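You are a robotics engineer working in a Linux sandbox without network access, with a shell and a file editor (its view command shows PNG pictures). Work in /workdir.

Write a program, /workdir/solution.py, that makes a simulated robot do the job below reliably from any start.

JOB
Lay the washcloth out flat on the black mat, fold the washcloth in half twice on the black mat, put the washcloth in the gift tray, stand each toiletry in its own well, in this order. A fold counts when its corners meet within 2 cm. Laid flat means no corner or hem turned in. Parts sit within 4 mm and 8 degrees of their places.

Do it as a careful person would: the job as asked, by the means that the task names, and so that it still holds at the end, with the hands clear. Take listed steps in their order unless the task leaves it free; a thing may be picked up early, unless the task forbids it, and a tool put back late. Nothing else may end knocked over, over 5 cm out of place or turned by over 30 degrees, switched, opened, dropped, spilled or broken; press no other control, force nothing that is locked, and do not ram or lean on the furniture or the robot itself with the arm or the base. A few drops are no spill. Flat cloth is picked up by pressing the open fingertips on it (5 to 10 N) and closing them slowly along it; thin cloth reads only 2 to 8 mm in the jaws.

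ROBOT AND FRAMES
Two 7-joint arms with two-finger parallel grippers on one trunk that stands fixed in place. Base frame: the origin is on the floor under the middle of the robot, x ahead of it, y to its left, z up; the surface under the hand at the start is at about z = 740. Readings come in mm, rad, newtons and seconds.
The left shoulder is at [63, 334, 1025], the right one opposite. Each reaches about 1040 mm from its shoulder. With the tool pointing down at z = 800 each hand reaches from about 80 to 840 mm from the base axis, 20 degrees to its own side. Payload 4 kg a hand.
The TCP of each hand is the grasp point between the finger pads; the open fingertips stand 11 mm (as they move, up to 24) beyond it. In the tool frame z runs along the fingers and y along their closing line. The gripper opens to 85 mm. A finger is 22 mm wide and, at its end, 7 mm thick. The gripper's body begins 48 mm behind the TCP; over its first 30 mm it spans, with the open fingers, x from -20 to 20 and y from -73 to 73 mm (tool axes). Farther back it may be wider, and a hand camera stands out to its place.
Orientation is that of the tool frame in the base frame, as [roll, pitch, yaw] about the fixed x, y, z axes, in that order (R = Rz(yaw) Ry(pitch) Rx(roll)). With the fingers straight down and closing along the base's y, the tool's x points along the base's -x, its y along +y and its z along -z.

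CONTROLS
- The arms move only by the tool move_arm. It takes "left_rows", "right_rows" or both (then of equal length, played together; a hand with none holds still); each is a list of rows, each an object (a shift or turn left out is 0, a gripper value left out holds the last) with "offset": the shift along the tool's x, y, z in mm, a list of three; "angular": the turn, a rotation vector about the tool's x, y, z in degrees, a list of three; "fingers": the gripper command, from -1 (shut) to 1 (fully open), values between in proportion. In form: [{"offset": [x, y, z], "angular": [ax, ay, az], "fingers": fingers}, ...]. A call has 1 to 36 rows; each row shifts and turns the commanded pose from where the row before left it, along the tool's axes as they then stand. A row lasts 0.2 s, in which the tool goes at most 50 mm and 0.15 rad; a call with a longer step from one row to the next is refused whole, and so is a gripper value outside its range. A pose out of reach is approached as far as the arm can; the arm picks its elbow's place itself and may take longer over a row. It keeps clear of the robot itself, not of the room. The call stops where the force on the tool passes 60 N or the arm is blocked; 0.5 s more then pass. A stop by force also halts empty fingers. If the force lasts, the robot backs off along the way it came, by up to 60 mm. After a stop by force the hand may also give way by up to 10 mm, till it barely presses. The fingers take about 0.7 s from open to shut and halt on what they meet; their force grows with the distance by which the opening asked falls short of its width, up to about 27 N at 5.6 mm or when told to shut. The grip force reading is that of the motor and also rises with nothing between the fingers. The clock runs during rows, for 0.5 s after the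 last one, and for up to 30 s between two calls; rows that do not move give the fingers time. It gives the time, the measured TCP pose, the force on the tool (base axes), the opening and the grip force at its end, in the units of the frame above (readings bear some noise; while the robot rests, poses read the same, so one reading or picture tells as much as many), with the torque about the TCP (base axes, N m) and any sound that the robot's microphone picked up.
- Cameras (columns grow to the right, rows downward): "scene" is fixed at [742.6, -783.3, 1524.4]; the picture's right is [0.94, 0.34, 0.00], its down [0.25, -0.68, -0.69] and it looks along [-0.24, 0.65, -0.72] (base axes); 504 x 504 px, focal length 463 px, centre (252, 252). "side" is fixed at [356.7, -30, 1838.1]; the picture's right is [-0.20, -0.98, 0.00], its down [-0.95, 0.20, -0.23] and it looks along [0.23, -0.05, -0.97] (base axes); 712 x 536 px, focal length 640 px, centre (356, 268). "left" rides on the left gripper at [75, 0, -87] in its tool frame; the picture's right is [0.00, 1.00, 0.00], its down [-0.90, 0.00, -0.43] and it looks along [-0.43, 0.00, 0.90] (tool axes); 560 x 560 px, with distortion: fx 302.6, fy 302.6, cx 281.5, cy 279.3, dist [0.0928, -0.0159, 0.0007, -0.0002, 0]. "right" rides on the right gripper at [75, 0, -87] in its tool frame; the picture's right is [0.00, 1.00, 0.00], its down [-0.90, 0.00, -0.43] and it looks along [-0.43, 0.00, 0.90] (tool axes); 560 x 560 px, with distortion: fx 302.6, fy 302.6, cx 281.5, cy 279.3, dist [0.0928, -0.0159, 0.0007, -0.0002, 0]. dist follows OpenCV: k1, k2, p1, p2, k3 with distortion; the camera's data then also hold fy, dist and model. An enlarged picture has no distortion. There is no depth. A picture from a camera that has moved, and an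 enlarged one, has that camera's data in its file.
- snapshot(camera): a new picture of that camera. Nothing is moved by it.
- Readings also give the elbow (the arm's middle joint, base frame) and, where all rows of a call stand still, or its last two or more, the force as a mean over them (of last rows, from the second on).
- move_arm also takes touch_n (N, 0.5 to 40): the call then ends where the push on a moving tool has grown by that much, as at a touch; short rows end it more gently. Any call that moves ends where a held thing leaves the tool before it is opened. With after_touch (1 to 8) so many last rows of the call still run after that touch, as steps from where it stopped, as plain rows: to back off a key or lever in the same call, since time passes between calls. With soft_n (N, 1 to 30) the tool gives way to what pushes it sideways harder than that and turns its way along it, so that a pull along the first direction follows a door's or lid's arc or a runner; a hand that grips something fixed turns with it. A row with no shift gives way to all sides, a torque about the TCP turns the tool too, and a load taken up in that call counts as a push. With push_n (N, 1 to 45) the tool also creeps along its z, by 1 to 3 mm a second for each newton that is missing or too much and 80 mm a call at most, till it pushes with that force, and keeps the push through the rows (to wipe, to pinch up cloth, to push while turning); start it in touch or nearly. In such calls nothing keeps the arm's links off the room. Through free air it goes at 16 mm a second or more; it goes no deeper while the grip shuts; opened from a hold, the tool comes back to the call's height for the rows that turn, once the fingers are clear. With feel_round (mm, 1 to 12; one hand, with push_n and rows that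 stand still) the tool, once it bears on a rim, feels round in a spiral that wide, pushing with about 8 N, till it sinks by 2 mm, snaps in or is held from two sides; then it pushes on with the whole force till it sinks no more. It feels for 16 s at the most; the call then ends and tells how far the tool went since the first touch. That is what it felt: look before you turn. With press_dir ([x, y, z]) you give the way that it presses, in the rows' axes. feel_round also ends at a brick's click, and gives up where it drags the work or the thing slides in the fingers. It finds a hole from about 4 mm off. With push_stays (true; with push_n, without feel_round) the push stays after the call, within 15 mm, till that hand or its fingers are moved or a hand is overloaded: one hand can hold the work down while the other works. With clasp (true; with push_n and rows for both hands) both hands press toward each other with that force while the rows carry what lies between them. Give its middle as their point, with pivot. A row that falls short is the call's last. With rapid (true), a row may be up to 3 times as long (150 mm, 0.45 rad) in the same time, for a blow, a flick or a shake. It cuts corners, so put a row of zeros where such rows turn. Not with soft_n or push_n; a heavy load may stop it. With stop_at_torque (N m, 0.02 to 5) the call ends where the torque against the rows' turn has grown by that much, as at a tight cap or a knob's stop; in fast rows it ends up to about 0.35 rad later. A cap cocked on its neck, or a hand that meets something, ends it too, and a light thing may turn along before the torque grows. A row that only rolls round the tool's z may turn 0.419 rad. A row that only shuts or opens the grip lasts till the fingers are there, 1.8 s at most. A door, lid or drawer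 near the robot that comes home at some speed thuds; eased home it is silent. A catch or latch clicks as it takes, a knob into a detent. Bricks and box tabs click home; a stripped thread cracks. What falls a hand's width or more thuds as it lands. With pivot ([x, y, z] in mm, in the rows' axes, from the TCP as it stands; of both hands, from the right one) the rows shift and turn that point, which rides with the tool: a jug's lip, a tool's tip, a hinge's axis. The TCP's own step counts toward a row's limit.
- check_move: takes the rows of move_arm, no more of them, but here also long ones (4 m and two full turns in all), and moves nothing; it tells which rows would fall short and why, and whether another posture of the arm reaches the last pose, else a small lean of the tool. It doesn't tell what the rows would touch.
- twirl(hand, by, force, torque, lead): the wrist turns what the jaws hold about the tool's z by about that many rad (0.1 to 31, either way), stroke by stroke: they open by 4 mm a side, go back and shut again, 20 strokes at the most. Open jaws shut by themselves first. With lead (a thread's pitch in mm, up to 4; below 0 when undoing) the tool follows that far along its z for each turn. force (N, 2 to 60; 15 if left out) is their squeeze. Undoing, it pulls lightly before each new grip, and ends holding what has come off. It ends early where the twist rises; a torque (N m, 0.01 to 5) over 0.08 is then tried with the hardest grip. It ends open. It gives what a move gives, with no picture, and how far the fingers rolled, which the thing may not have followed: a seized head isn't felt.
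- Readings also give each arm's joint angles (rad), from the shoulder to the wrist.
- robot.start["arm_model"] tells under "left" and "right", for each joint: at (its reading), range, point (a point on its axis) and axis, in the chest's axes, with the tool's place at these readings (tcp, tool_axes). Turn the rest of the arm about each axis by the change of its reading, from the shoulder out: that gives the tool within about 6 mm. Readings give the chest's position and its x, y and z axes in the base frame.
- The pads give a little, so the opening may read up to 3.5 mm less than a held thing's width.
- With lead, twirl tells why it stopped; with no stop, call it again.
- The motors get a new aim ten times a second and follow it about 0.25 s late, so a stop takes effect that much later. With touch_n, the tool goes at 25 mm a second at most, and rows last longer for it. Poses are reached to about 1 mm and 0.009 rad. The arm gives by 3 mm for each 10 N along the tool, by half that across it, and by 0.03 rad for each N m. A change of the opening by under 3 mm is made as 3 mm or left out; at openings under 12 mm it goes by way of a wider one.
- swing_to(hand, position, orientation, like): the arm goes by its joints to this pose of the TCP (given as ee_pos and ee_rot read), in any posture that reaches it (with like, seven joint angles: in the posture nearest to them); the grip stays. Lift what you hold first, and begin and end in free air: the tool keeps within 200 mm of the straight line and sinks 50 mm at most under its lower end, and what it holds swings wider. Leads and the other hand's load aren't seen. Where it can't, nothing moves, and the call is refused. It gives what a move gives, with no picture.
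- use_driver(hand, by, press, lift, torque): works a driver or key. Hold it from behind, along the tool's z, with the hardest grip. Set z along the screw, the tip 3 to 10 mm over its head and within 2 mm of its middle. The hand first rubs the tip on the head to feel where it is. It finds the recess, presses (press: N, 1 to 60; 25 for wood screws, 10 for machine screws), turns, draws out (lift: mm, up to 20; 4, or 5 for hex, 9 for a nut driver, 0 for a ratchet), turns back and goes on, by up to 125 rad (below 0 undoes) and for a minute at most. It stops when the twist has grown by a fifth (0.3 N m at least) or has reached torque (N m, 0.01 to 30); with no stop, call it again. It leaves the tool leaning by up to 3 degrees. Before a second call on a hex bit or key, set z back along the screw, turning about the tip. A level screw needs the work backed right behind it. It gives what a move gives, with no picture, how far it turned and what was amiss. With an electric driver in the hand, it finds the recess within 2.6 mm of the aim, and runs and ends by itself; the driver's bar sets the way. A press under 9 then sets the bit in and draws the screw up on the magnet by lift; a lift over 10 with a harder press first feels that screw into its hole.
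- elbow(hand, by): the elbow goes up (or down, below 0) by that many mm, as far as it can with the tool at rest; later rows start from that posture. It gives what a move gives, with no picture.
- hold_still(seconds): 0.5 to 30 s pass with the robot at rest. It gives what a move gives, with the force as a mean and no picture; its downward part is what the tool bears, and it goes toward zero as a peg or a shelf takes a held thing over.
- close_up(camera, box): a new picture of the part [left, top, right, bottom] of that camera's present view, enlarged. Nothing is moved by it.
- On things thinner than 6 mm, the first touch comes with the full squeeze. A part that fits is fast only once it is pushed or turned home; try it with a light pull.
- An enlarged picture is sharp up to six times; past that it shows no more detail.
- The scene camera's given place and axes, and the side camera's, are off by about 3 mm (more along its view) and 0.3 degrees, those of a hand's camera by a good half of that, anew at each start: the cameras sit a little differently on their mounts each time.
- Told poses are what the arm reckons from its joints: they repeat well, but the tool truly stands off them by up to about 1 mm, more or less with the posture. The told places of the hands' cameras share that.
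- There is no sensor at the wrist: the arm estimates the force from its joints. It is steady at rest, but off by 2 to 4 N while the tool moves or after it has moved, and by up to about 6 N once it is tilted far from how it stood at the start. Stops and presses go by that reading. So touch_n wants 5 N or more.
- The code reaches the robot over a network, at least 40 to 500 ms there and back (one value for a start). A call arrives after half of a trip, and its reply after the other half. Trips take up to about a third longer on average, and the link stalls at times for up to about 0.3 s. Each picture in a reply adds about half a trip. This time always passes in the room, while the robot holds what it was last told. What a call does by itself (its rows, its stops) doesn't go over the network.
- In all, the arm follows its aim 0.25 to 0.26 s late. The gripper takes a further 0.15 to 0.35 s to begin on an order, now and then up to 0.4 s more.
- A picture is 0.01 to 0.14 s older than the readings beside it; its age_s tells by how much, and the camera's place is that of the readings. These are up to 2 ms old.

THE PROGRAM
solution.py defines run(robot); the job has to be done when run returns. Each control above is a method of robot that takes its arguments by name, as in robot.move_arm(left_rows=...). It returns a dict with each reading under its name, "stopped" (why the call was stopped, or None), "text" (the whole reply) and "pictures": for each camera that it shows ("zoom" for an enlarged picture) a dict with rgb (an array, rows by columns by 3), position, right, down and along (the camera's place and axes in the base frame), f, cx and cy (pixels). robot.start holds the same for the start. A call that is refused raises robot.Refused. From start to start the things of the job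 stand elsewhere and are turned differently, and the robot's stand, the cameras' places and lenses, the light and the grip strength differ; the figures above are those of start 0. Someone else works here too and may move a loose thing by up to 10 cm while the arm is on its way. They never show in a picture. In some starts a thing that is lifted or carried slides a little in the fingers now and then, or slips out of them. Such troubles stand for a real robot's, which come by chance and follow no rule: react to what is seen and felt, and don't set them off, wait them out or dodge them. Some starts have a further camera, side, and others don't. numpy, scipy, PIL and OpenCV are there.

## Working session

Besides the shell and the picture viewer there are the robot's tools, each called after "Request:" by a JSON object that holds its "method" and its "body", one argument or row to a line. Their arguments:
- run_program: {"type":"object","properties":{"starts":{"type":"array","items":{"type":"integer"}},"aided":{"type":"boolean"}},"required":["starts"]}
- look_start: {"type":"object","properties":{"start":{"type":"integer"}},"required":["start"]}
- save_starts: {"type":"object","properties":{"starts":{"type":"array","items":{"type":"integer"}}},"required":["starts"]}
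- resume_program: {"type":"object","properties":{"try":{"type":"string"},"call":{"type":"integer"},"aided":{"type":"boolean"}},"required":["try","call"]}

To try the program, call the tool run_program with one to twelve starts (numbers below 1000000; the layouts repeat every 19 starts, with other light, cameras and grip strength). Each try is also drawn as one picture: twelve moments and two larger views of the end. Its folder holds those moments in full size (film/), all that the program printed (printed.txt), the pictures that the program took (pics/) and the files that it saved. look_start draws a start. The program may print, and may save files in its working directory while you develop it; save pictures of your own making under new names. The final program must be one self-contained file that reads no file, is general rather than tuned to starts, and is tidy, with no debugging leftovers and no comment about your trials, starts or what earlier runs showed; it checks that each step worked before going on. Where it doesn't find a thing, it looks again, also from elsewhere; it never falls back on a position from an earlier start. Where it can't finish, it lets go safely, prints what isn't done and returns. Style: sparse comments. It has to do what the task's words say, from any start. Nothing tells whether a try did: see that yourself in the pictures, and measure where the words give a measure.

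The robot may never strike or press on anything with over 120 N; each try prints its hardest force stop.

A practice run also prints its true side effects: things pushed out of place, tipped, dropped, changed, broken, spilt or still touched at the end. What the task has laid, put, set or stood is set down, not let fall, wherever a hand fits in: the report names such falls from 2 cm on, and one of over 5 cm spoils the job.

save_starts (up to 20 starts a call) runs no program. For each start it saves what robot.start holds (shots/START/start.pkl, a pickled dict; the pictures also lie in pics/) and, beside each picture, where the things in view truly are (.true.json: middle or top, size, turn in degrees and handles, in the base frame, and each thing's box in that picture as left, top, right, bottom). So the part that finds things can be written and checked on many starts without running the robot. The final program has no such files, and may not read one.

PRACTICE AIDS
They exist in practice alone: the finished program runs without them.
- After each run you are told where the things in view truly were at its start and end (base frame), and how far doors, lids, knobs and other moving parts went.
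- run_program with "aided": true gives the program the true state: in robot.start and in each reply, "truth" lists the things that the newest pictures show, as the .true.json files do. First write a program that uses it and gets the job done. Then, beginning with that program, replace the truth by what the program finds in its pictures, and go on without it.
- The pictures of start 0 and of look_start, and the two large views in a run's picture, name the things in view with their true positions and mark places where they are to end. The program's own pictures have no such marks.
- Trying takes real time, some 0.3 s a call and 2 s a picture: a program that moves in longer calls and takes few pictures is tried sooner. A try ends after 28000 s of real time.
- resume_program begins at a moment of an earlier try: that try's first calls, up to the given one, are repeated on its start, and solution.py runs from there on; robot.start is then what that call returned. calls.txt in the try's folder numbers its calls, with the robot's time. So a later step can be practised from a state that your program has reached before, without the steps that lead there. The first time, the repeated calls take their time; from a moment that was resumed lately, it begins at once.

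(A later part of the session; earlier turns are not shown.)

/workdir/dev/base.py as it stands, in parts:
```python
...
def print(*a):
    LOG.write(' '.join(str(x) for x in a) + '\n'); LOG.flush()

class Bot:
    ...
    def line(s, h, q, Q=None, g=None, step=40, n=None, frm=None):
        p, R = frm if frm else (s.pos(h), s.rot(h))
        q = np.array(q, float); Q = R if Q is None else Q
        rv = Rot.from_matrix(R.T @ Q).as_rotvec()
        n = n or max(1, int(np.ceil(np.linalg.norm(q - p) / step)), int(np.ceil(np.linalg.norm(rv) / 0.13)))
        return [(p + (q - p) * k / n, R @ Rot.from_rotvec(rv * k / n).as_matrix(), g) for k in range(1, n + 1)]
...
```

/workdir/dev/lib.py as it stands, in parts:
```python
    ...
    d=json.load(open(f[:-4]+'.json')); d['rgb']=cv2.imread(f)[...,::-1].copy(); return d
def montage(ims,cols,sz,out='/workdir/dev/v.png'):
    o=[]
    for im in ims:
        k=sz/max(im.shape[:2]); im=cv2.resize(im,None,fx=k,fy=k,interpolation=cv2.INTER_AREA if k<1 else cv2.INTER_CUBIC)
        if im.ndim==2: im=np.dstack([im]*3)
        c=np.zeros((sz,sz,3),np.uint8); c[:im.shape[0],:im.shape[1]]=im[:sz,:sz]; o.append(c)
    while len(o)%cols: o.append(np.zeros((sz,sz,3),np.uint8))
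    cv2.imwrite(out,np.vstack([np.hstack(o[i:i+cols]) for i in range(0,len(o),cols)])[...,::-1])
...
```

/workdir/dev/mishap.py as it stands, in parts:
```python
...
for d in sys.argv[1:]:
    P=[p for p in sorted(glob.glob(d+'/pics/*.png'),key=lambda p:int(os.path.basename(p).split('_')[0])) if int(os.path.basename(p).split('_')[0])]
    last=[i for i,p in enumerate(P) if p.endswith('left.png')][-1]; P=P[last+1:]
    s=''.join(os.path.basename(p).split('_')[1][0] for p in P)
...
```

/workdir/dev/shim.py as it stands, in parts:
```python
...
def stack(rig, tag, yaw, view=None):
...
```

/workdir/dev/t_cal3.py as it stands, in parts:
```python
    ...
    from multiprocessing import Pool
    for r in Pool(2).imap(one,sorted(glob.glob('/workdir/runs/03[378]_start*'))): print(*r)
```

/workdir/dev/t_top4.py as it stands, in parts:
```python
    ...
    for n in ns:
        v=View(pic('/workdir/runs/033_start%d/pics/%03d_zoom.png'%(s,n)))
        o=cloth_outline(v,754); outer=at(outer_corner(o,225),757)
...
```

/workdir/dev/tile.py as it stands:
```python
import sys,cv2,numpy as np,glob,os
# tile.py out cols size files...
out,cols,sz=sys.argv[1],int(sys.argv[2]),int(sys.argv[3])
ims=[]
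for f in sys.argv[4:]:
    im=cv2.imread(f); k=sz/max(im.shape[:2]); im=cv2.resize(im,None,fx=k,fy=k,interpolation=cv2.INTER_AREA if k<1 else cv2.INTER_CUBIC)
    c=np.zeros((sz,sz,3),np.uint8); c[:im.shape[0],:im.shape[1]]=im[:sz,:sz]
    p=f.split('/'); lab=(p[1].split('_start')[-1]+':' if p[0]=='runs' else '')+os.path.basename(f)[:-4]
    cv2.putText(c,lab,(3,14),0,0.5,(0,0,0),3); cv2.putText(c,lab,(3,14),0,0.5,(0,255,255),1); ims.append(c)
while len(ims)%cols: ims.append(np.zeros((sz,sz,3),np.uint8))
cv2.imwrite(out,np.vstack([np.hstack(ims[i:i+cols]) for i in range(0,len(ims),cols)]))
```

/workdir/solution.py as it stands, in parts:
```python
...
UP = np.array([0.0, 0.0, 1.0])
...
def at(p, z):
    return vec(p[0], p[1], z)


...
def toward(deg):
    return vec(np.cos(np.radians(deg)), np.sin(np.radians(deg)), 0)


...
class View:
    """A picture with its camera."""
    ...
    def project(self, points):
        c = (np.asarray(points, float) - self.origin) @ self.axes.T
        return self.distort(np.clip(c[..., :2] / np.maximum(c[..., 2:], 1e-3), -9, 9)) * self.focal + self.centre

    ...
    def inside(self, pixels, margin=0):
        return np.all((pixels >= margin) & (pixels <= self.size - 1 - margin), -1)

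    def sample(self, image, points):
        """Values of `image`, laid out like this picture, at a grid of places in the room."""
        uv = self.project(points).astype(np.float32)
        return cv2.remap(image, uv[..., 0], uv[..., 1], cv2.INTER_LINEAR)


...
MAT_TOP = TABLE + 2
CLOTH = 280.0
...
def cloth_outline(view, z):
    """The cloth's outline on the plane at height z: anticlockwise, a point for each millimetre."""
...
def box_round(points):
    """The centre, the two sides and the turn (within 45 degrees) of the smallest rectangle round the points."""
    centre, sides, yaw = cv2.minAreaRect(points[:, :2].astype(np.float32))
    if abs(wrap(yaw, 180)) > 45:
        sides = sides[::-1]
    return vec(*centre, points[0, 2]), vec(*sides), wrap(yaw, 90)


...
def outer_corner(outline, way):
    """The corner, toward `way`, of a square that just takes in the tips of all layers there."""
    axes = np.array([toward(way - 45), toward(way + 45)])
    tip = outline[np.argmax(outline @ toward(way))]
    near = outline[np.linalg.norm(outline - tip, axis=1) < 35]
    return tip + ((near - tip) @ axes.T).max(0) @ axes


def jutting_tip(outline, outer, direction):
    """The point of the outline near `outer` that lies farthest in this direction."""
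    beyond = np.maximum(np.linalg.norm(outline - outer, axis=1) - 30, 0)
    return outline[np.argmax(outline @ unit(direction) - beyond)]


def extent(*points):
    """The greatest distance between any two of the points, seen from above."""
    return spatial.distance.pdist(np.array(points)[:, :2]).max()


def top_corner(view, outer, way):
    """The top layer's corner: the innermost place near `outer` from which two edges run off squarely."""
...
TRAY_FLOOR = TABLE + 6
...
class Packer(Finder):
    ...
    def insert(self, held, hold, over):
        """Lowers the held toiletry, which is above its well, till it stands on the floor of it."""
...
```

```bash
cd /workdir && cat > dev/t_chk9.py <<'E'
import sys,glob,os,json,cv2,numpy as np
sys.path.insert(0,'/workdir')
import solution as S
from solution import *
def load(p):
    d=json.load(open(p[:-4]+'.json')); d['rgb']=cv2.imread(p)[...,::-1].copy(); return View(d)
def stacked(view,outline):
    way=box_round(outline)[2]+135
    near=outer_corner(outline,way)+UP*9
    edge=cloth_outline(view,near[2]-3); outer=at(outer_corner(edge,way),near[2]); top=top_corner(view,outer,way)
    top=outer if top is None else top
    return np.array([top]+[jutting_tip(edge,outer,toward(way+a)) for a in (-28,0,28)])
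def draw(v,pts,lab):
    im=v.rgb[...,::-1].copy()
    for k,p in enumerate(pts):
        cv2.circle(im,tuple(np.int32(v.project(p))),4,[(0,255,0),(255,0,0),(255,0,0),(255,0,0),(0,255,255)][k],-1)
    im=cv2.resize(im,(330,330),interpolation=cv2.INTER_AREA); cv2.putText(im,lab,(3,14),0,0.5,(0,0,0),3); cv2.putText(im,lab,(3,14),0,0.5,(0,255,255),1); return im
rows=[]
for d in sys.argv[2:]:
    P=sorted(glob.glob(d+'/pics/*.png'),key=lambda p:int(os.path.basename(p).split('_')[0]))
    for i,p in enumerate(P):
        if p.endswith('left.png') and int(os.path.basename(p).split('_')[0])>30:
            try:
                a,b,c,e=[load(P[i+k]) for k in (-4,-3,1,2)]
                o=cloth_outline(a,MAT_TOP+14); t0=stacked(b,o)
                o2=cloth_outline(c,TRAY_FLOOR+14); yaw=box_round(o2)[2]; t=stacked(e,o2)
                ahead,left=toward(yaw),toward(yaw+90)
                jut=2*(t[0]-outer_corner(o2,yaw+225))@left-(CLOTH-14); lag=(outer_corner(o2,yaw+45)-t[0])@ahead-(CLOTH/2-5)
                bot=t[0]-left*jut+ahead*lag
                print(d,os.path.basename(p),'mat %.1f tray vis %.1f all %.1f jut %.1f lag %.1f'%(extent(*t0),extent(*t),extent(*t,bot),jut,lag),np.round(box_round(o)[1]),np.round(box_round(o2)[1]),'REDO' if P[i+3].endswith('zoom.png') else '')
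                n=d.split('start')[-1]+':'+os.path.basename(p)[:-9]
                rows.append(np.hstack([draw(a,[],n),draw(b,t0,'%.1f'%extent(*t0)),draw(c,[],''),draw(e,list(t)+[bot],'%.1f / %.1f'%(extent(*t),extent(*t,bot)))]))
            except Exception as x: print(d,p,'err',repr(x))
for k in range(0,len(rows),4): cv2.imwrite(sys.argv[1]+'%d.png'%(k//4),np.vstack(rows[k:k+4]))
E
python3 dev/t_chk9.py dev/w runs/039_start30{0,3,4,9} runs/039_start310; python3 dev/t_chk9.py /tmp/w runs/039_start30{1,2,5,6,7,8} runs/039_start311 runs/037* runs/038*
```

```text
runs/039_start300 216_left.png mat 11.1 tray vis 3.8 all 20.6 jut 20.0 lag 3.1 [141. 144.] [142. 145.] REDO
runs/039_start300 353_left.png mat 11.9 tray vis 8.1 all 23.5 jut 20.8 lag 1.9 [142. 149.] [143. 145.] REDO
runs/039_start300 509_left.png mat 18.9 tray vis 20.7 all 20.7 jut -7.9 lag 4.2 [143. 153.] [143. 151.] REDO
runs/039_start300 663_left.png mat 14.7 tray vis 19.0 all 19.0 jut -5.0 lag 5.1 [144. 149.] [142. 150.] 
runs/039_start303 196_left.png mat 18.5 tray vis 21.1 all 21.3 jut -15.0 lag 8.9 [145. 149.] [151. 142.] REDO
runs/039_start303 469_left.png mat 13.0 tray vis 9.3 all 18.0 jut 8.6 lag 2.7 [141. 151.] [141. 149.] REDO
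runs/039_start303 650_left.png mat 1.1 tray vis 1.0 all 18.7 jut 17.7 lag 3.9 [143. 145.] [142. 144.] REDO
runs/039_start303 1021_left.png mat 16.1 tray vis 14.8 all 14.8 jut -4.3 lag 3.4 [145. 149.] [142. 145.] 
runs/039_start304 141_left.png mat 18.5 tray vis 21.8 all 21.8 jut -12.7 lag 5.0 [144. 148.] [143. 147.] REDO
runs/039_start304 344_left.png mat 12.8 tray vis 15.9 all 15.9 jut -4.6 lag 1.2 [142. 149.] [140. 147.] 
runs/039_start309 149_left.png mat 14.9 tray vis 18.3 all 18.3 jut -10.4 lag 7.1 [144. 149.] [144. 145.] REDO
runs/039_start309 302_left.png mat 12.9 tray vis 12.5 all 12.5 jut -4.5 lag 5.9 [145. 149.] [142. 143.] 
runs/039_start310 145_left.png mat 18.7 tray vis 21.5 all 21.5 jut 0.2 lag 3.5 [150. 150.] [145. 147.] REDO
runs/039_start310 319_left.png mat 13.5 tray vis 15.3 all 15.3 jut -1.3 lag 2.6 [142. 151.] [141. 147.] 
runs/039_start301 145_left.png mat 12.3 tray vis 13.1 all 13.1 jut -1.9 lag 4.0 [144. 148.] [142. 147.] 
runs/039_start302 153_left.png mat 11.8 tray vis 10.1 all 10.1 jut -3.3 lag 2.5 [144. 146.] [140. 143.] 
runs/039_start305 135_left.png mat 14.7 tray vis 14.0 all 14.0 jut -1.7 lag 5.6 [145. 151.] [143. 147.] 
runs/039_start306 168_left.png mat 8.5 tray vis 1.3 all 4.9 jut 3.5 lag 3.5 [145. 146.] [141. 137.] 
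runs/039_start307 168_left.png mat 14.8 tray vis 15.9 all 15.9 jut -8.6 lag 8.9 [145. 150.] [146. 143.] 
runs/039_start308 150_left.png mat 14.4 tray vis 17.2 all 17.2 jut -11.0 lag 5.3 [147. 149.] [143. 145.] 
runs/039_start311 145_left.png mat 14.0 tray vis 13.6 all 13.6 jut -10.7 lag 5.3 [144. 150.] [143. 141.] 
runs/037_start110 143_left.png mat 13.1 tray vis 8.8 all 18.8 jut 8.8 lag 7.1 [143. 150.] [145. 148.] REDO
runs/037_start110 331_left.png mat 11.2 tray vis 12.3 all 12.3 jut -4.9 lag 2.4 [144. 147.] [141. 144.] 
runs/037_start111 209_left.png mat 12.9 tray vis 13.7 all 14.6 jut 0.5 lag 3.3 [142. 150.] [143. 149.] 
runs/037_start112 138_left.png mat 10.6 tray vis 13.9 all 13.9 jut -5.0 lag 4.2 [144. 148.] [142. 145.] 
runs/037_start113 183_left.png mat 9.0 tray vis 3.9 all 13.1 jut 9.3 lag 3.7 [144. 142.] [142. 143.] 
runs/037_start114 154_left.png mat 13.1 tray vis 14.1 all 14.1 jut -8.6 lag 4.1 [144. 149.] [142. 142.] 
runs/037_start115 456_left.png mat 17.5 tray vis 20.6 all 20.6 jut -7.6 lag -4.0 [148. 150.] [147. 151.] REDO
runs/037_start115 777_left.png mat 12.3 tray vis 11.6 all 11.6 jut -5.5 lag 4.1 [143. 147.] [143. 143.] 
runs/037_start116 161_left.png mat 17.2 tray vis 14.8 all 14.8 jut -8.3 lag 1.1 [146. 150.] [145. 144.] 
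runs/037_start117 286_left.png mat 9.3 tray vis 8.3 all 8.3 jut -4.6 lag 4.7 [143. 145.] [141. 140.] 
runs/037_start118 146_left.png mat 17.6 tray vis 9.8 all 11.4 jut -11.2 lag 2.5 [141. 145.] [141. 139.] 
runs/037_start119 151_left.png mat 13.5 tray vis 14.0 all 14.0 jut -8.1 lag 3.7 [142. 147.] [141. 144.] 
runs/037_start120 133_left.png mat 12.4 tray vis 13.0 all 19.1 jut 5.7 lag 3.6 [145. 149.] [144. 150.] 
runs/037_start121 155_left.png mat 13.1 tray vis 13.6 all 13.6 jut -10.0 lag 0.8 [143. 148.] [141. 143.] 
runs/038_start122 148_left.png mat 16.5 tray vis 15.4 all 16.5 jut 1.4 lag -3.8 [142. 151.] [140. 149.] 
runs/038_start123 144_left.png mat 12.3 tray vis 13.3 all 13.3 jut -10.0 lag 7.8 [144. 148.] [145. 141.] 
runs/038_start124 170_left.png mat 11.8 tray vis 15.3 all 15.3 jut -5.9 lag 4.5 [141. 146.] [141. 144.] 
runs/038_start125 167_left.png mat 11.1 tray vis 12.1 all 15.7 jut 3.4 lag 2.4 [142. 147.] [140. 148.] 
runs/038_start126 158_left.png mat 8.1 tray vis 8.2 all 8.2 jut -2.4 lag 0.5 [144. 144.] [145. 140.] 
runs/038_start127 266_left.png mat 12.2 tray vis 12.2 all 12.2 jut -8.1 lag 3.2 [147. 149.] [143. 142.] 
runs/038_start128 144_left.png mat 16.5 tray vis 24.0 all 24.0 jut -12.1 lag 4.1 [144. 149.] [141. 151.] REDO
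runs/038_start128 293_left.png mat 10.9 tray vis 0.9 all 19.4 jut 19.0 lag 4.0 [144. 148.] [142. 144.] REDO
runs/038_start128 528_left.png mat 15.5 tray vis 13.0 all 13.6 jut 1.7 lag 4.1 [143. 152.] [142. 147.] 
runs/038_start134 267_left.png mat 18.7 tray vis 17.0 all 17.0 jut -4.2 lag -0.3 [143. 151.] [140. 148.] 
runs/038_start142 207_left.png mat 13.6 tray vis 13.3 all 14.9 jut -13.8 lag 5.8 [145. 146.] [143. 141.] 
runs/038_start147 137_left.png mat 17.0 tray vis 10.1 all 13.9 jut 4.5 lag 5.0 [144. 149.] [143. 145.] 
runs/038_start167 157_left.png mat 10.3 tray vis 11.8 all 16.5 jut 6.5 lag -1.3 [145. 148.] [143. 147.] 
runs/038_start213 166_left.png mat 11.7 tray vis 12.2 all 12.2 jut -9.0 lag 5.5 [144. 148.] [143. 142.] 
```

View /workdir/dev/w0.png

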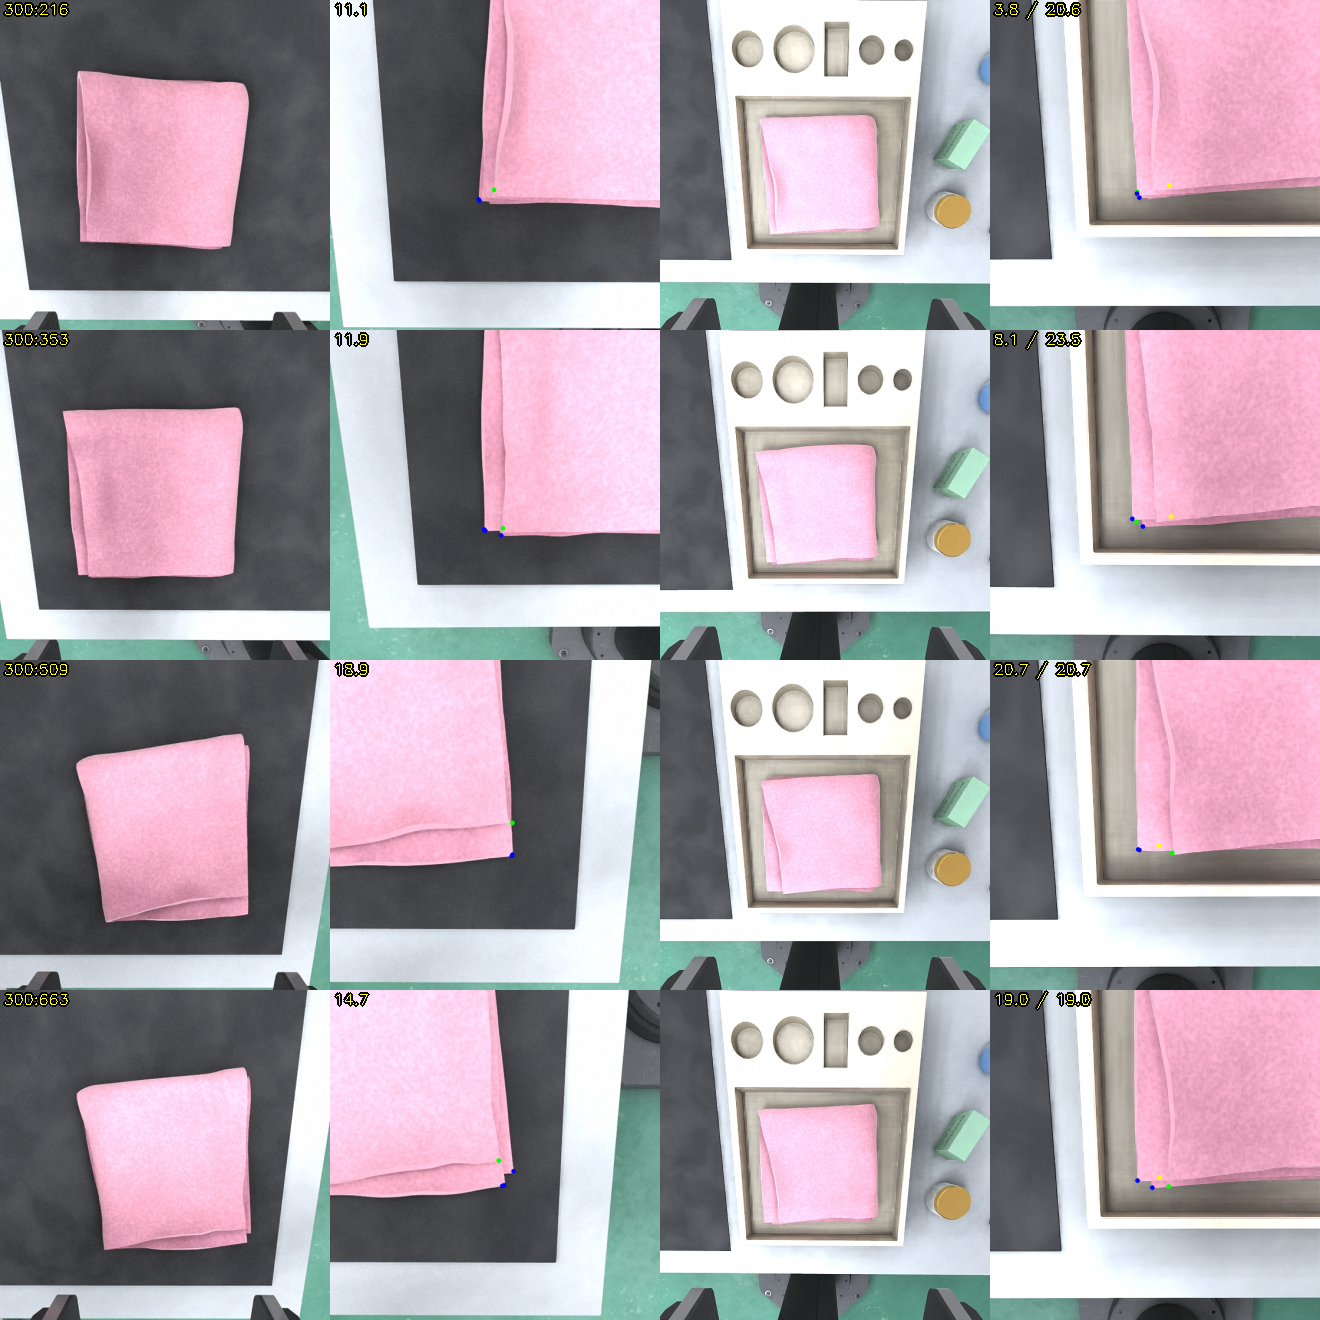

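View /workdir/dev/w1.png

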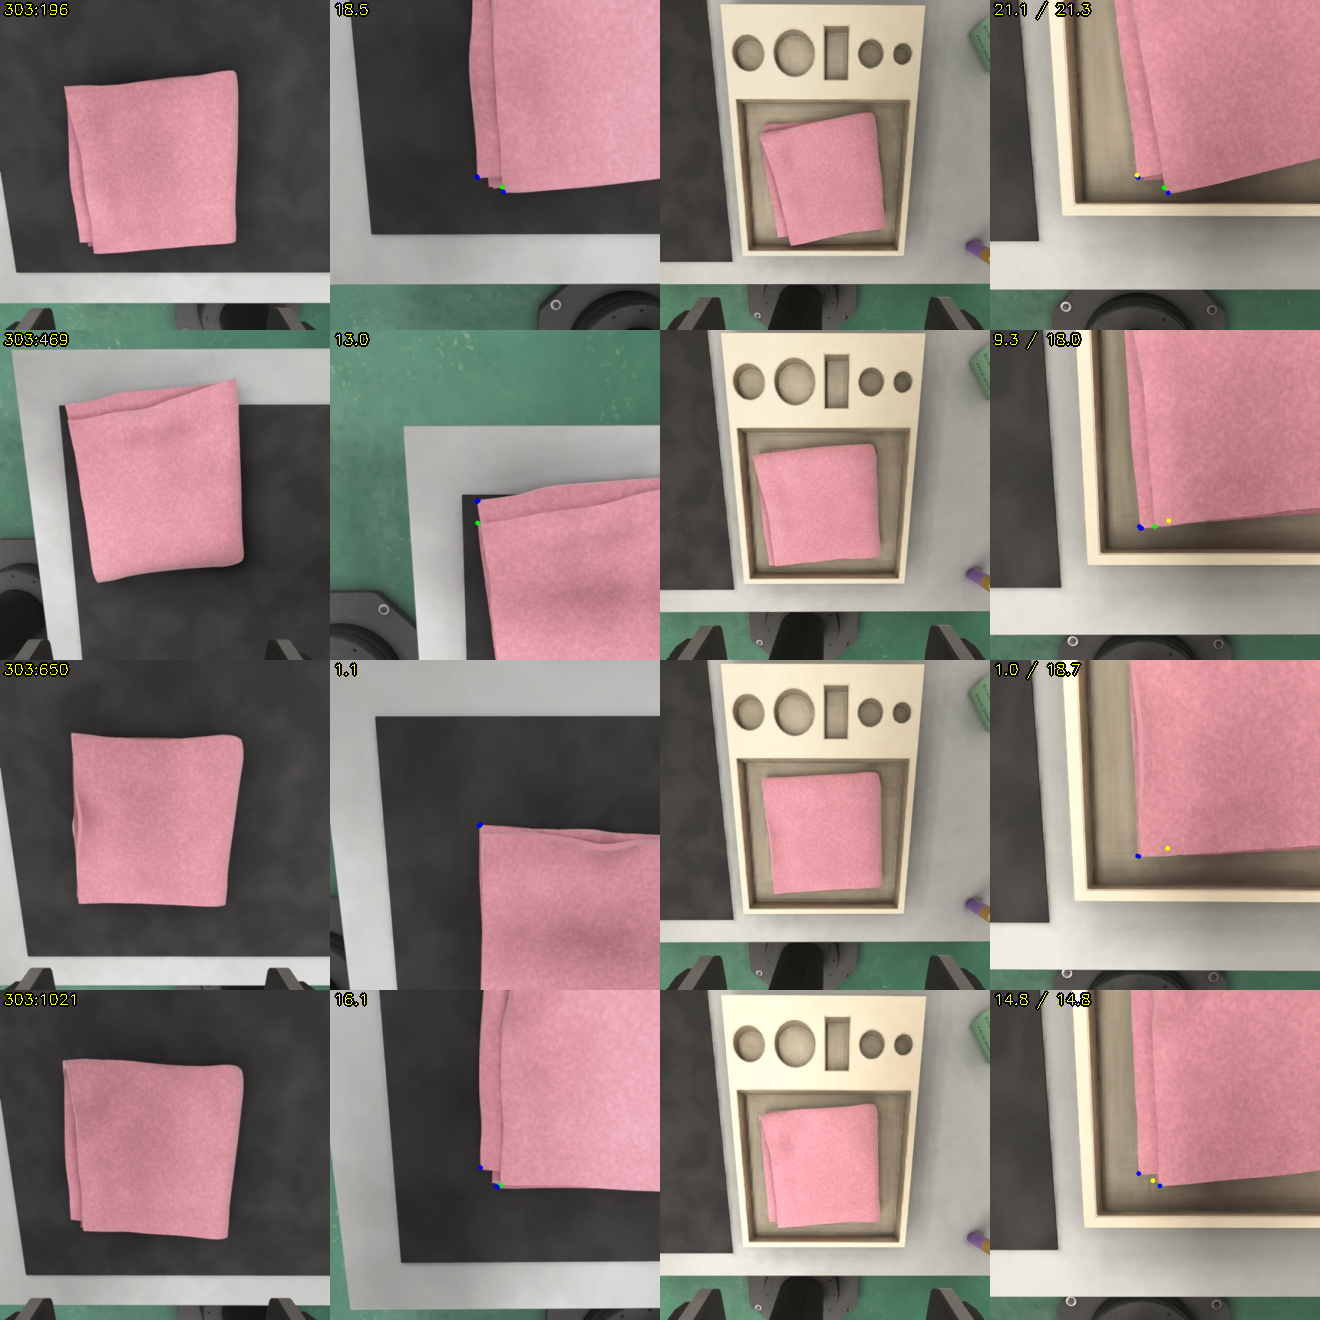

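```bash
cd /workdir; ls runs/039_start300/film; python3 - <<'E'
import sys,glob,os,json,cv2,numpy as np
sys.path.insert(0,'/workdir')
from solution import *
def load(p):
    d=json.load(open(p[:-4]+'.json')); d['rgb']=cv2.imread(p)[...,::-1].copy(); return View(d)
P=sorted(glob.glob('runs/039_start300/pics/*.png'),key=lambda p:int(os.path.basename(p).split('_')[0]))
xs=np.arange(800,690,-0.8); ys=np.arange(10,-110,-0.8)
grid=np.stack(np.broadcast_arrays(xs[:,None],ys,742.),-1)
ims=[]
for p in P:
    v=load(p)
    if v.inside(v.project(grid[::10,::10])).mean()>0.85 and 'scene' not in p and 'side' not in p:
        im=v.sample(v.rgb,grid)[...,::-1].copy(); cv2.line(im,(75,0),(75,200),(0,0,255),1)
        cv2.putText(im,os.path.basename(p)[:-4],(2,130),0,0.4,(255,0,0),1); ims.append(im)
ims=ims[:40]
while len(ims)%8: ims.append(ims[0]*0)
cv2.imwrite('dev/v.png',np.vstack([np.hstack(ims[i:i+8]) for i in range(0,len(ims),8)]))
E
```

```text
00_0s.png
01_39s.png
02_89s.png
03_144s.png
04_241s.png
05_335s.png
06_520s.png
07_721s.png
08_896s.png
09_1048s.png
10_1290s.png
11_1437s.png
```

View /workdir/dev/v.png

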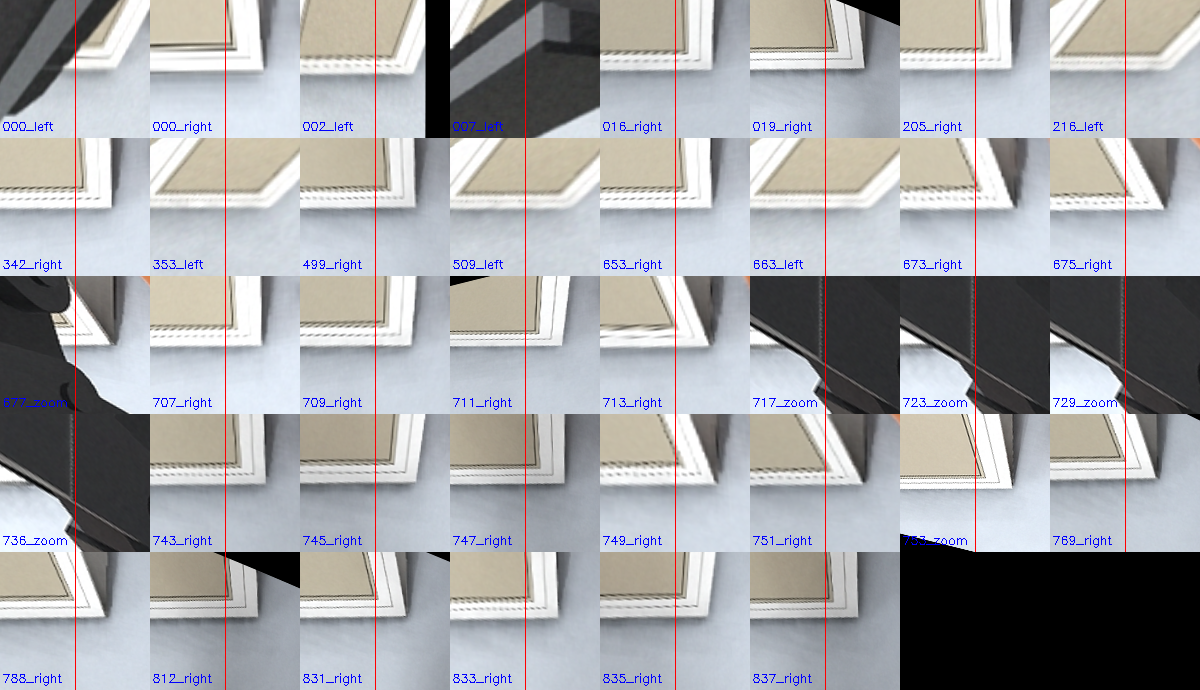

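```bash
cd /workdir && python3 dev/tile.py dev/v.png 6 250 $(ls runs/039_start300/pics/*.png | awk -F/ '{n=$4+0; if(n>=711 && n<=790) print}'); for n in 751_right 753_zoom; do cat runs/039_start300/pics/$n.json; echo; done; ls runs/039_start300/pics/ | awk '{n=$1+0; if(n>=751 && n<=790) print}' | grep png | tr '\n' ' '; tail -85 runs/039_start300/calls.txt | tr '\n' ';'
```

```text
{"position": [583.7, -296.3, 1180.8], "right": [-0.9991, -0.0078, 0.0436], "down": [0.0145, 0.8728, 0.4878], "along": [-0.0418, 0.488, -0.8719], "f": 302.6, "cx": 281.5, "cy": 279.3, "fy": 302.6, "dist": [0.0928, -0.0159, 0.0007, -0.0002, 0], "model": "radial", "age_s": 0.087}
{"position": [696.3, -112.8, 980.4], "right": [0.2482, 0.9625, 0.1096], "down": [0.7683, -0.2644, 0.5829], "along": [0.59, -0.0604, -0.8052], "f": 321.2, "cx": 281.2, "cy": 279.7, "age_s": 0.099}
751_right.png 753_zoom.png 755_zoom.png 757_zoom.png 763_right.png 765_zoom.png 769_right.png 771_zoom.png 773_zoom.png 775_zoom.png 782_right.png 784_zoom.png 788_right.png 790_zoom.png 692 1309.5 s snapshot;693 1321.3 s move_arm;694 1321.5 s close_up;695 1323.1 s move_arm;696 1323.2 s close_up;697 1326.3 s move_arm;698 1326.4 s close_up;699 1328.2 s move_arm;700 1329.2 s move_arm;701 1330.5 s move_arm;702 1337.3 s move_arm;703 1340.2 s move_arm;704 1340.3 s snapshot;705 1341.3 s move_arm;706 1341.5 s close_up;707 1343.9 s move_arm;708 1345.2 s move_arm;709 1346.7 s move_arm;710 1346.8 s snapshot;711 1349.2 s move_arm;712 1349.3 s close_up;713 1351.5 s move_arm;714 1351.6 s close_up;715 1355.2 s move_arm;716 1355.3 s close_up;717 1356.7 s move_arm;718 1357.6 s move_arm;719 1358.8 s move_arm;720 1361.5 s move_arm;721 1364.1 s move_arm;722 1364.3 s snapshot;723 1365.3 s move_arm;724 1365.4 s close_up;725 1367.9 s move_arm;726 1369.2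 s move_arm;727 1370.7 s move_arm;728 1370.8 s snapshot;729 1373.0 s move_arm;730 1373.1 s close_up;731 1374.3 s move_arm;732 1374.4 s close_up;733 1376.0 s move_arm;734 1376.2 s close_up;735 1382.0 s move_arm;736 1382.1 s close_up;737 1383.6 s move_arm;738 1383.8 s close_up;739 1385.8 s move_arm;740 1385.9 s close_up;741 1387.8 s move_arm;742 1388.7 s move_arm;743 1390.5 s move_arm;744 1394.3 s move_arm;745 1396.8 s move_arm;746 1396.9 s snapshot;747 1398.5 s move_arm;748 1398.7 s close_up;749 1401.1 s move_arm;750 1402.4 s move_arm;751 1403.8 s move_arm;752 1404.0 s snapshot;753 1408.6 s move_arm;754 1408.8 s close_up;755 1410.3 s move_arm;756 1410.4 s close_up;757 1412.8 s move_arm;758 1413.0 s close_up;759 1414.9 s move_arm;760 1415.8 s move_arm;761 1417.6 s move_arm;762 1422.1 s move_arm;763 1424.2 s move_arm;764 1424.3 s snapshot;765 1425.9 s move_arm;766 1426.0 s close_up;767 1428.6 s move_arm;768 1429.9 s move_arm;769 1431.4 s move_arm;770 1431.5 s snapshot;771 1433.4 s move_arm;772 1433.5 s snapshot;773 1435.3 s move_arm;774 1435.5 s snapshot;775 1437.0 s move_arm;776 1437.2 s snapshot;
```

View /workdir/dev/v.png

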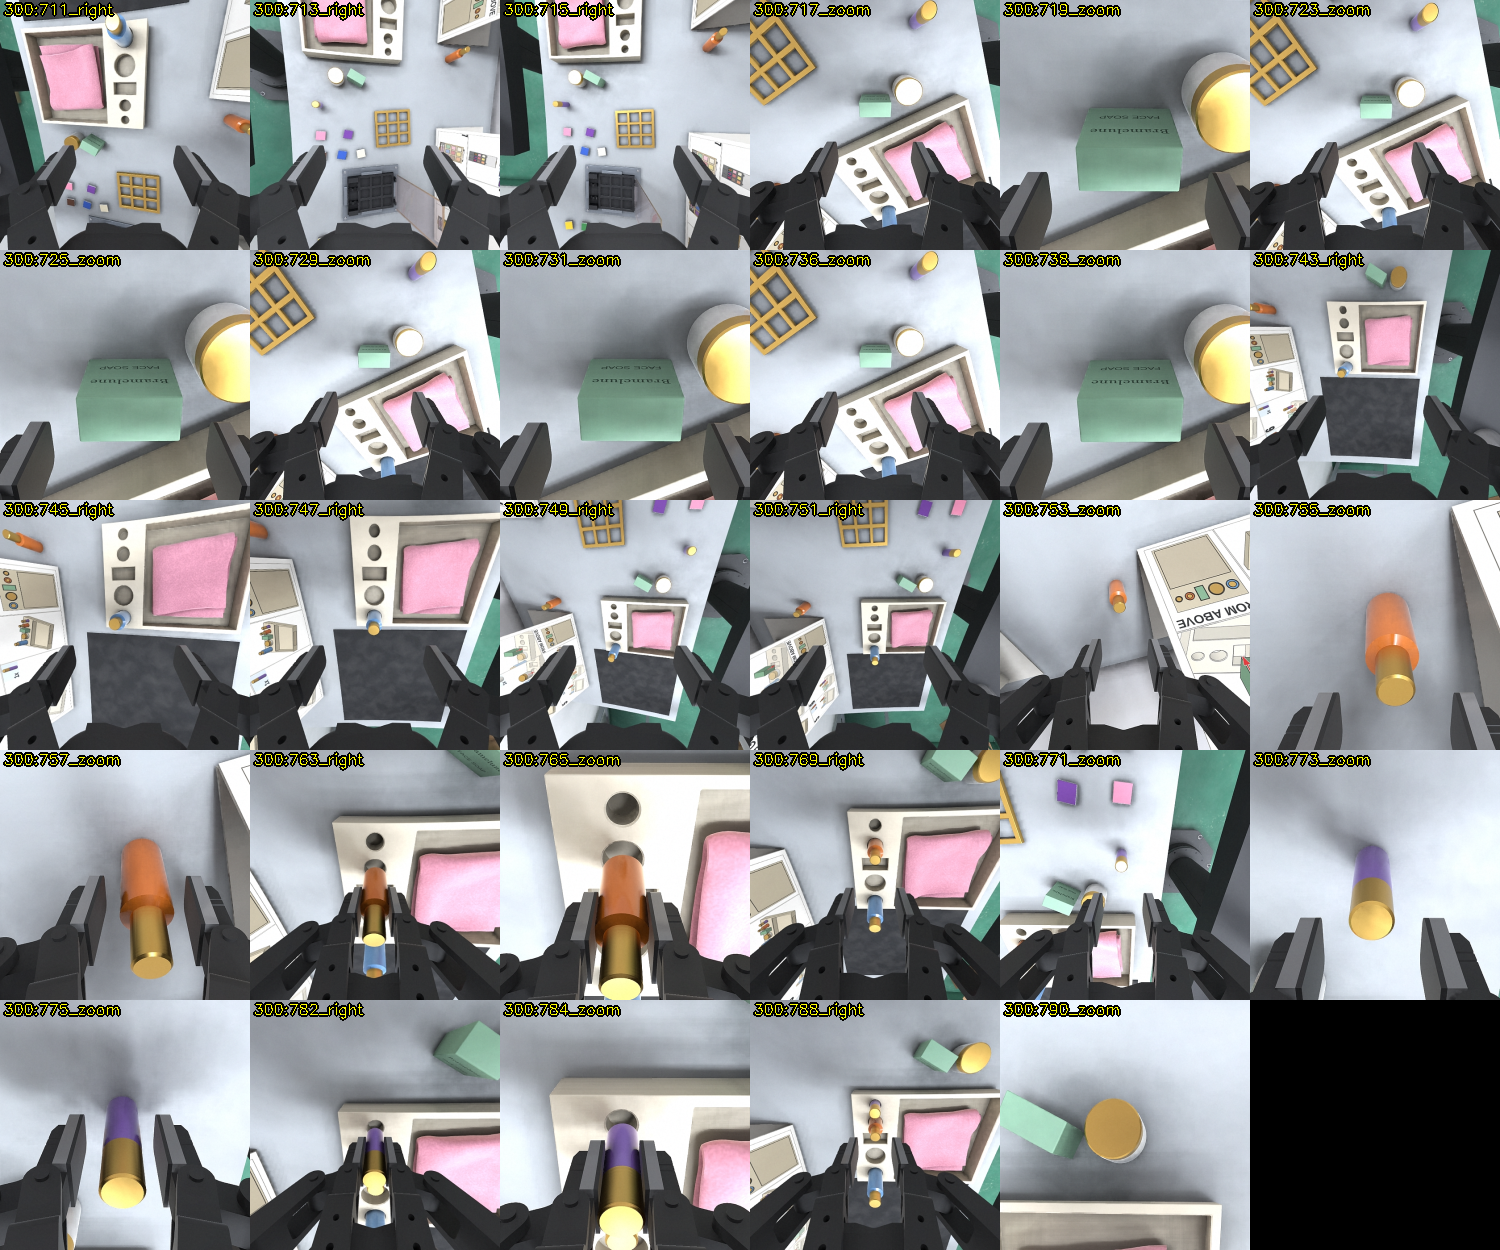

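```bash
cd /workdir; ls runs/039_start300 dev | tr '\n' ' '; grep -n "def top_corner" -A34 src/b_clothvis.py | grep -n -i -E "dev|log\(" ; grep -n "def stacked" -A75 src/e_cloth.py; cat dev/mk.sh dev/sub.py; cat src/z_run.py; nproc
```

```text
dev: _e.py base.py c.sh d0.pkl d12.pkl d17.pkl d4.pkl d8.pkl d9.pkl e1.py e10.py e11.py e12.py e13.py e14.py e15.py e16.py e2.py e27.py e28.py e29.py e3.py e30.py e4.py e5.py e6.py e7.py e8.py e9.py ev.py final.py final.sh final_029.py final_033.py final_037.py final_039.py inhand.py ins.pkl ins.py jx.npy k.py lib.py lint.py m_left.png m_right.png m_scene.png m_side.png mishap.py mk.sh mont.py ov.py ov2.py pic.py r.sh s.sh s2.sh s3.sh s4.sh s5.sh shim.py spots.pkl sub.py t1.py t_bot.py t_cal.py t_cal3.py t_cal4.py t_chk9.py t_cloth.py t_col.py t_col2.py t_cov.py t_est.py t_est0.py t_ins.py t_ins2.py t_item.py t_jar.py t_jx.py t_lab.py t_mount.py t_off.py t_plan.py t_plan2.py t_plan3.py t_plan4.py t_plan5.py t_plan6.py t_plan7.py t_reg.py t_shape.py t_site.py t_site2.py t_spot.py t_spot2.py t_spot3.py t_surv.py t_surv2.py t_surv3.py t_ten.py t_top.py t_top2.py t_top3.py t_top4.py t_tr.py t_tray0.py t_well.py tile.py v.png v2.png var.sh w0.png w1.png w2.png w3.png x_common.py  runs/039_start300: calls.txt film film.png pics printed.txt solution.py 6:206-    light = np.log(view.sample(view.rgb.astype(np.float32).mean(2), grid) + 10)
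457:    def stacked(self, hand, outline):
458-        """The top corner of the twice folded cloth, then the tips of the layers that show below it."""
459-        way = box_round(outline)[2] + 135
460-        top, outer, edge = self.layers(hand, outer_corner(outline, way) + UP * 9, way)
461-        return np.array([top] + [jutting_tip(edge, outer, toward(way + a)) for a in (-28, 0, 28)])
462-
463-    def fold(self):
464-        """Lays the cloth flat and folds it twice; returns its outline and how far apart its corners lie."""
465-        outline, corners = self.lay_flat()
466-        order_corners(self.rig)  # DEV
467-        ends = [corner.point for corner in corners[1:3]]
468-        left = unit(ends[0] - ends[1])
469-        yaw = heading(left) - 90
470-        self.first_fold(outline, corners)
471-        stack(self.rig, 'f1raw', yaw)  # DEV
472-        for end, way, lead in zip(ends, (135, 225), self.LEADS):
473-            self.true_up(end, toward(yaw), yaw + way, left * lead)
474-        self.second_fold(*ends)
475-        for strokes in range(4):
476-            outline = self.outline('left', at(ends[0] + toward(yaw - 45) * 100, MAT_TOP + 14), 120)
477-            tips = self.stacked('left', outline)
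478-            juts = (tips - ends[0]) @ left
479-            miss = toward(yaw) * 0.8 * (4 - (tips[0] - ends[0]) @ toward(yaw)) + left * 0.65 * (5 - juts[0] - juts.max())
480-            stack(self.rig, 'f2 left seen %d jut %d lag %d' % (extent(*tips, ends[0]), juts[0], juts.max()), yaw)  # DEV
481-            if not 4.5 < norm(miss) < 35 or strokes == 3:
482-                return outline, extent(*tips, ends[0])
483-            log('RESULT stroke', miss[:2])  # DEV
484-            self.stroke({'left': (tips[0] - toward(yaw + 135) * 32, miss)}, MAT_TOP + 16)
485-
486-    def put_in(self, outline):
487-        """Takes the folded cloth by its last crease and trails it over the rim into the tray."""
488-        rig, finder = self.rig, self.finder
489-        centre, sides, yaw = box_round(outline)
490-        back = sides[1] / 2 - 44
491-        self.park('left')
492-        finder.find_tray()
493-        g = pinches_at('right', centre - toward(yaw + 90) * back - toward(yaw) * 10, yaw + 90, 56, 4)[0]
494-        self.pinch([g], outline, 12)
495-        stack(self.rig, 'pinched', yaw)  # DEV
496-
497-        def over(y, z, tilt):
498-            tray = finder.tray
499-            return g.pose(tray.spot(COMPARTMENT - 6, y - back + 4, TRAY_FLOOR + z), tray.yaw + 90, tilt, tray.yaw + 90)
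500-
501-        lifts = [g.pose(g.spot + toward(g.way) * y + UP * z, g.way, tilt, g.way) for y, z, tilt in ((-5, 28, -3.3), (-30, 48, -15))]
502-        self.carry({'right': lifts + [over(190, 64, -15), over(100, 62, -15)]}, 12)
503-        rig.travel({'left': rig.vantage('left', finder.tray.spot(40, 0, TRAY_TOP), finder.tray.spot(130, 400, TABLE + 430), [90])})
504-        finder.follow_tray(rig.snap('left'))
505-        self.carry({'right': [over(40, 56, -15), over(5, 42, -11.5), over(0, 26, -8)]}, 10)
506-        rig.fingers(['right'], 36)
507-        rig.go('right', rig.pose('right')[0] + UP * 50 - finder.tray.R[:, 1] * 12, step=8)
508-
509-    def check_in_tray(self):
510-        """Returns how far apart the corners of the cloth in the tray are."""
511-        view = self.view('right', self.finder.tray.spot(COMPARTMENT / 2, 0, TRAY_TOP), 160)
512-        self.finder.follow_tray(view)
513-        outline = cloth_outline(view, TRAY_FLOOR + 14)
514-        if outline is None or not looks_folded(outline) or np.any(
515-                np.abs(self.finder.tray.local(outline)[:, :2] - (COMPARTMENT, 0)) > (90, 99)):
516-            raise Trouble('the washcloth does not lie folded in the tray')
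517-        yaw = box_round(outline)[2]
518-        ahead, left, tips = toward(yaw), toward(yaw + 90), self.stacked('right', outline)
519-        # The bottom corner may be hidden, but it lies a known length from each crease.
520-        jut = 2 * (tips[0] - outer_corner(outline, yaw + 225)) @ left - (CLOTH - 14)
521-        lag = (outer_corner(outline, yaw + 45) - tips[0]) @ ahead - (CLOTH / 2 - 5)
522-        stack(self.rig, 'f2 right seen %d jut %d lag %d' % (extent(*tips, tips[0] - left * jut + ahead * lag), jut, lag), yaw)  # DEV
523-        return extent(*tips, tips[0] - left * jut + ahead * lag)
524-
525-    def pack(self):
526-        """Does the cloth's part of the job, afresh where the folds come out badly; True if the corners meet."""
527-        for tries_left in reversed(range(5)):
528-            try:
529-                outline, spread = self.fold()
530-                if spread < FOLD_TOLERANCE - 1 or not tries_left:
531-                    self.put_in(outline)
532-                    spread = self.check_in_tray()
cd /workdir; cat src/[a-y]*.py dev/shim.py $1 > solution.py; python3 -m py_compile solution.py; date
def sub(f, a, b):
    s = open(f).read(); assert s.count(a) >= 1, (f, a); open(f, 'w').write(s.replace(a, b))
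def cut(f, a, b, new):
    s = open(f).read(); i = s.index(a); j = s.index(b, i) if b else len(s); open(f, 'w').write(s[:i] + new + s[j:])
A,B,C,D,E,F,G=['/workdir/src/'+n for n in ('a_motion.py','b_clothvis.py','c_trayvis.py','d_itemvis.py','e_cloth.py','f_items.py','z_run.py')]


# ---------------------------------------------------------------- the job

def run(robot):
    rig = Rig(robot)
    packer = Packer(rig)
    folder = Folder(rig, packer)
    undone = ['folding the washcloth and putting it in the tray', 'standing the toiletries in their wells']
    try:
        folder.find_mat()
        folder.park('left')
        packer.tray = Tray(*folder.spot(0, -(MAT[1] + TRAY[1]) / 2, 0)[:2], folder.mat.yaw)
        packer.find_tray()
        packer.calibrate()
        if not folder.pack():
            print('Not done: the corners of the folded washcloth are more than 2 cm apart.')
        undone.pop(0)
        packer.pack()
    except Trouble as trouble:
        print(f'Not done: {"; ".join(undone)} ({trouble}).')
    rig.rise(HANDS, SAFE_Z)
2
```

```bash
cd /workdir && cat > dev/t_tc9.py <<'E'
import sys,glob,os,json,cv2,numpy as np
sys.path.insert(0,'/workdir')
from solution import *
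def load(p):
    d=json.load(open(p[:-4]+'.json')); d['rgb']=cv2.imread(p)[...,::-1].copy(); return View(d)
rows=[]
for d,a,b in (('039_start300',223,225),('039_start300',359,361),('038_start128',None,293),('037_start113',None,183)):
    P=sorted(glob.glob('runs/'+d+'/pics/*.png'),key=lambda p:int(os.path.basename(p).split('_')[0]))
    i=[k for k,p in enumerate(P) if int(os.path.basename(p).split('_')[0])==b][0]+(2 if a is None else 0)
    c,view=load(P[i-1]),load(P[i])
    outline=cloth_outline(c,TRAY_FLOOR+14); way=box_round(outline)[2]+135
    near=outer_corner(outline,way)+UP*9
    edge=cloth_outline(view,near[2]-3); outer=at(outer_corner(edge,way),near[2])
    half = 150
    steps = np.arange(-half, half + 1) / 2
    grid = outer - toward(way) * 40 + steps[:, None, None] * toward(way - 45) + steps[:, None] * toward(way + 45)
    light = np.log(view.sample(view.rgb.astype(np.float32).mean(2), grid) + 10)
    light = np.clip(light - np.median(light[half - 40:half, half - 40:half]), -0.4, 0.4)
    def edges(image):
        slope = ndimage.gaussian_filter(image, (1.5, 3), (1, 0)) - ndimage.gaussian_filter(image, (6, 3), (1, 0))
        return slope / (1.5 * np.median(np.abs(slope[half - 70:half, half - 70:half])) + 1e-5)
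    def rays(image, slant):
        M = cv2.getRotationMatrix2D((half, half), slant, 1)
        turned = cv2.warpAffine(image, M, image.shape, borderMode=cv2.BORDER_REPLICATE)
        run = ndimage.uniform_filter1d(np.clip(edges(turned), -5, 5), 49, 1, origin=24)
        return cv2.warpAffine(np.abs(run), M, image.shape, flags=cv2.INTER_LINEAR | cv2.WARP_INVERSE_MAP)
    first, second = (np.max([rays(image, slant) for slant in range(-24, 25, 3)], 0) for image in (light, light.T))
    m=np.minimum(first,second.T)
    def g(x,lo,hi): return cv2.resize(np.uint8(np.clip((x[70:240,70:240]-lo)/(hi-lo),0,1)*255),(330,330),interpolation=cv2.INTER_CUBIC)
    rows.append(np.hstack([cv2.cvtColor(g(light,-.15,.15),8)]+[cv2.applyColorMap(g(x,0,5),cv2.COLORMAP_JET) for x in (first,second.T,m)]))
    for th in (3.1,2.8,2.5,2.2,2.0):
        f=120+np.argwhere(m[120:225,120:225]>th); print(d,th,f[np.argmin(f.sum(1))], view.origin-outer)
cv2.imwrite('dev/v.png',np.vstack(rows))
E
python3 dev/t_tc9.py
```

```text
039_start300 3.1 [200 196] [ 10.77207687 -10.63029598 250.5       ]
039_start300 2.8 [185 193] [ 10.77207687 -10.63029598 250.5       ]
039_start300 2.5 [184 192] [ 10.77207687 -10.63029598 250.5       ]
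039_start300 2.2 [183 191] [ 10.77207687 -10.63029598 250.5       ]
039_start300 2.0 [183 190] [ 10.77207687 -10.63029598 250.5       ]
039_start300 3.1 [178 200] [  9.27910526 -12.16084799 251.1       ]
039_start300 2.8 [176 199] [  9.27910526 -12.16084799 251.1       ]
039_start300 2.5 [176 195] [  9.27910526 -12.16084799 251.1       ]
039_start300 2.2 [176 193] [  9.27910526 -12.16084799 251.1       ]
039_start300 2.0 [174 192] [  9.27910526 -12.16084799 251.1       ]
038_start128 3.1 [197 196] [  9.32542485 -10.24795253 250.4       ]
038_start128 2.8 [197 196] [  9.32542485 -10.24795253 250.4       ]
038_start128 2.5 [197 195] [  9.32542485 -10.24795253 250.4       ]
038_start128 2.2 [196 189] [  9.32542485 -10.24795253 250.4       ]
038_start128 2.0 [196 188] [  9.32542485 -10.24795253 250.4       ]
037_start113 3.1 [196 193] [  9.79116235  -3.78271919 249.4       ]
037_start113 2.8 [196 193] [  9.79116235  -3.78271919 249.4       ]
037_start113 2.5 [195 192] [  9.79116235  -3.78271919 249.4       ]
037_start113 2.2 [194 188] [  9.79116235  -3.78271919 249.4       ]
037_start113 2.0 [193 188] [  9.79116235  -3.78271919 249.4       ]
```

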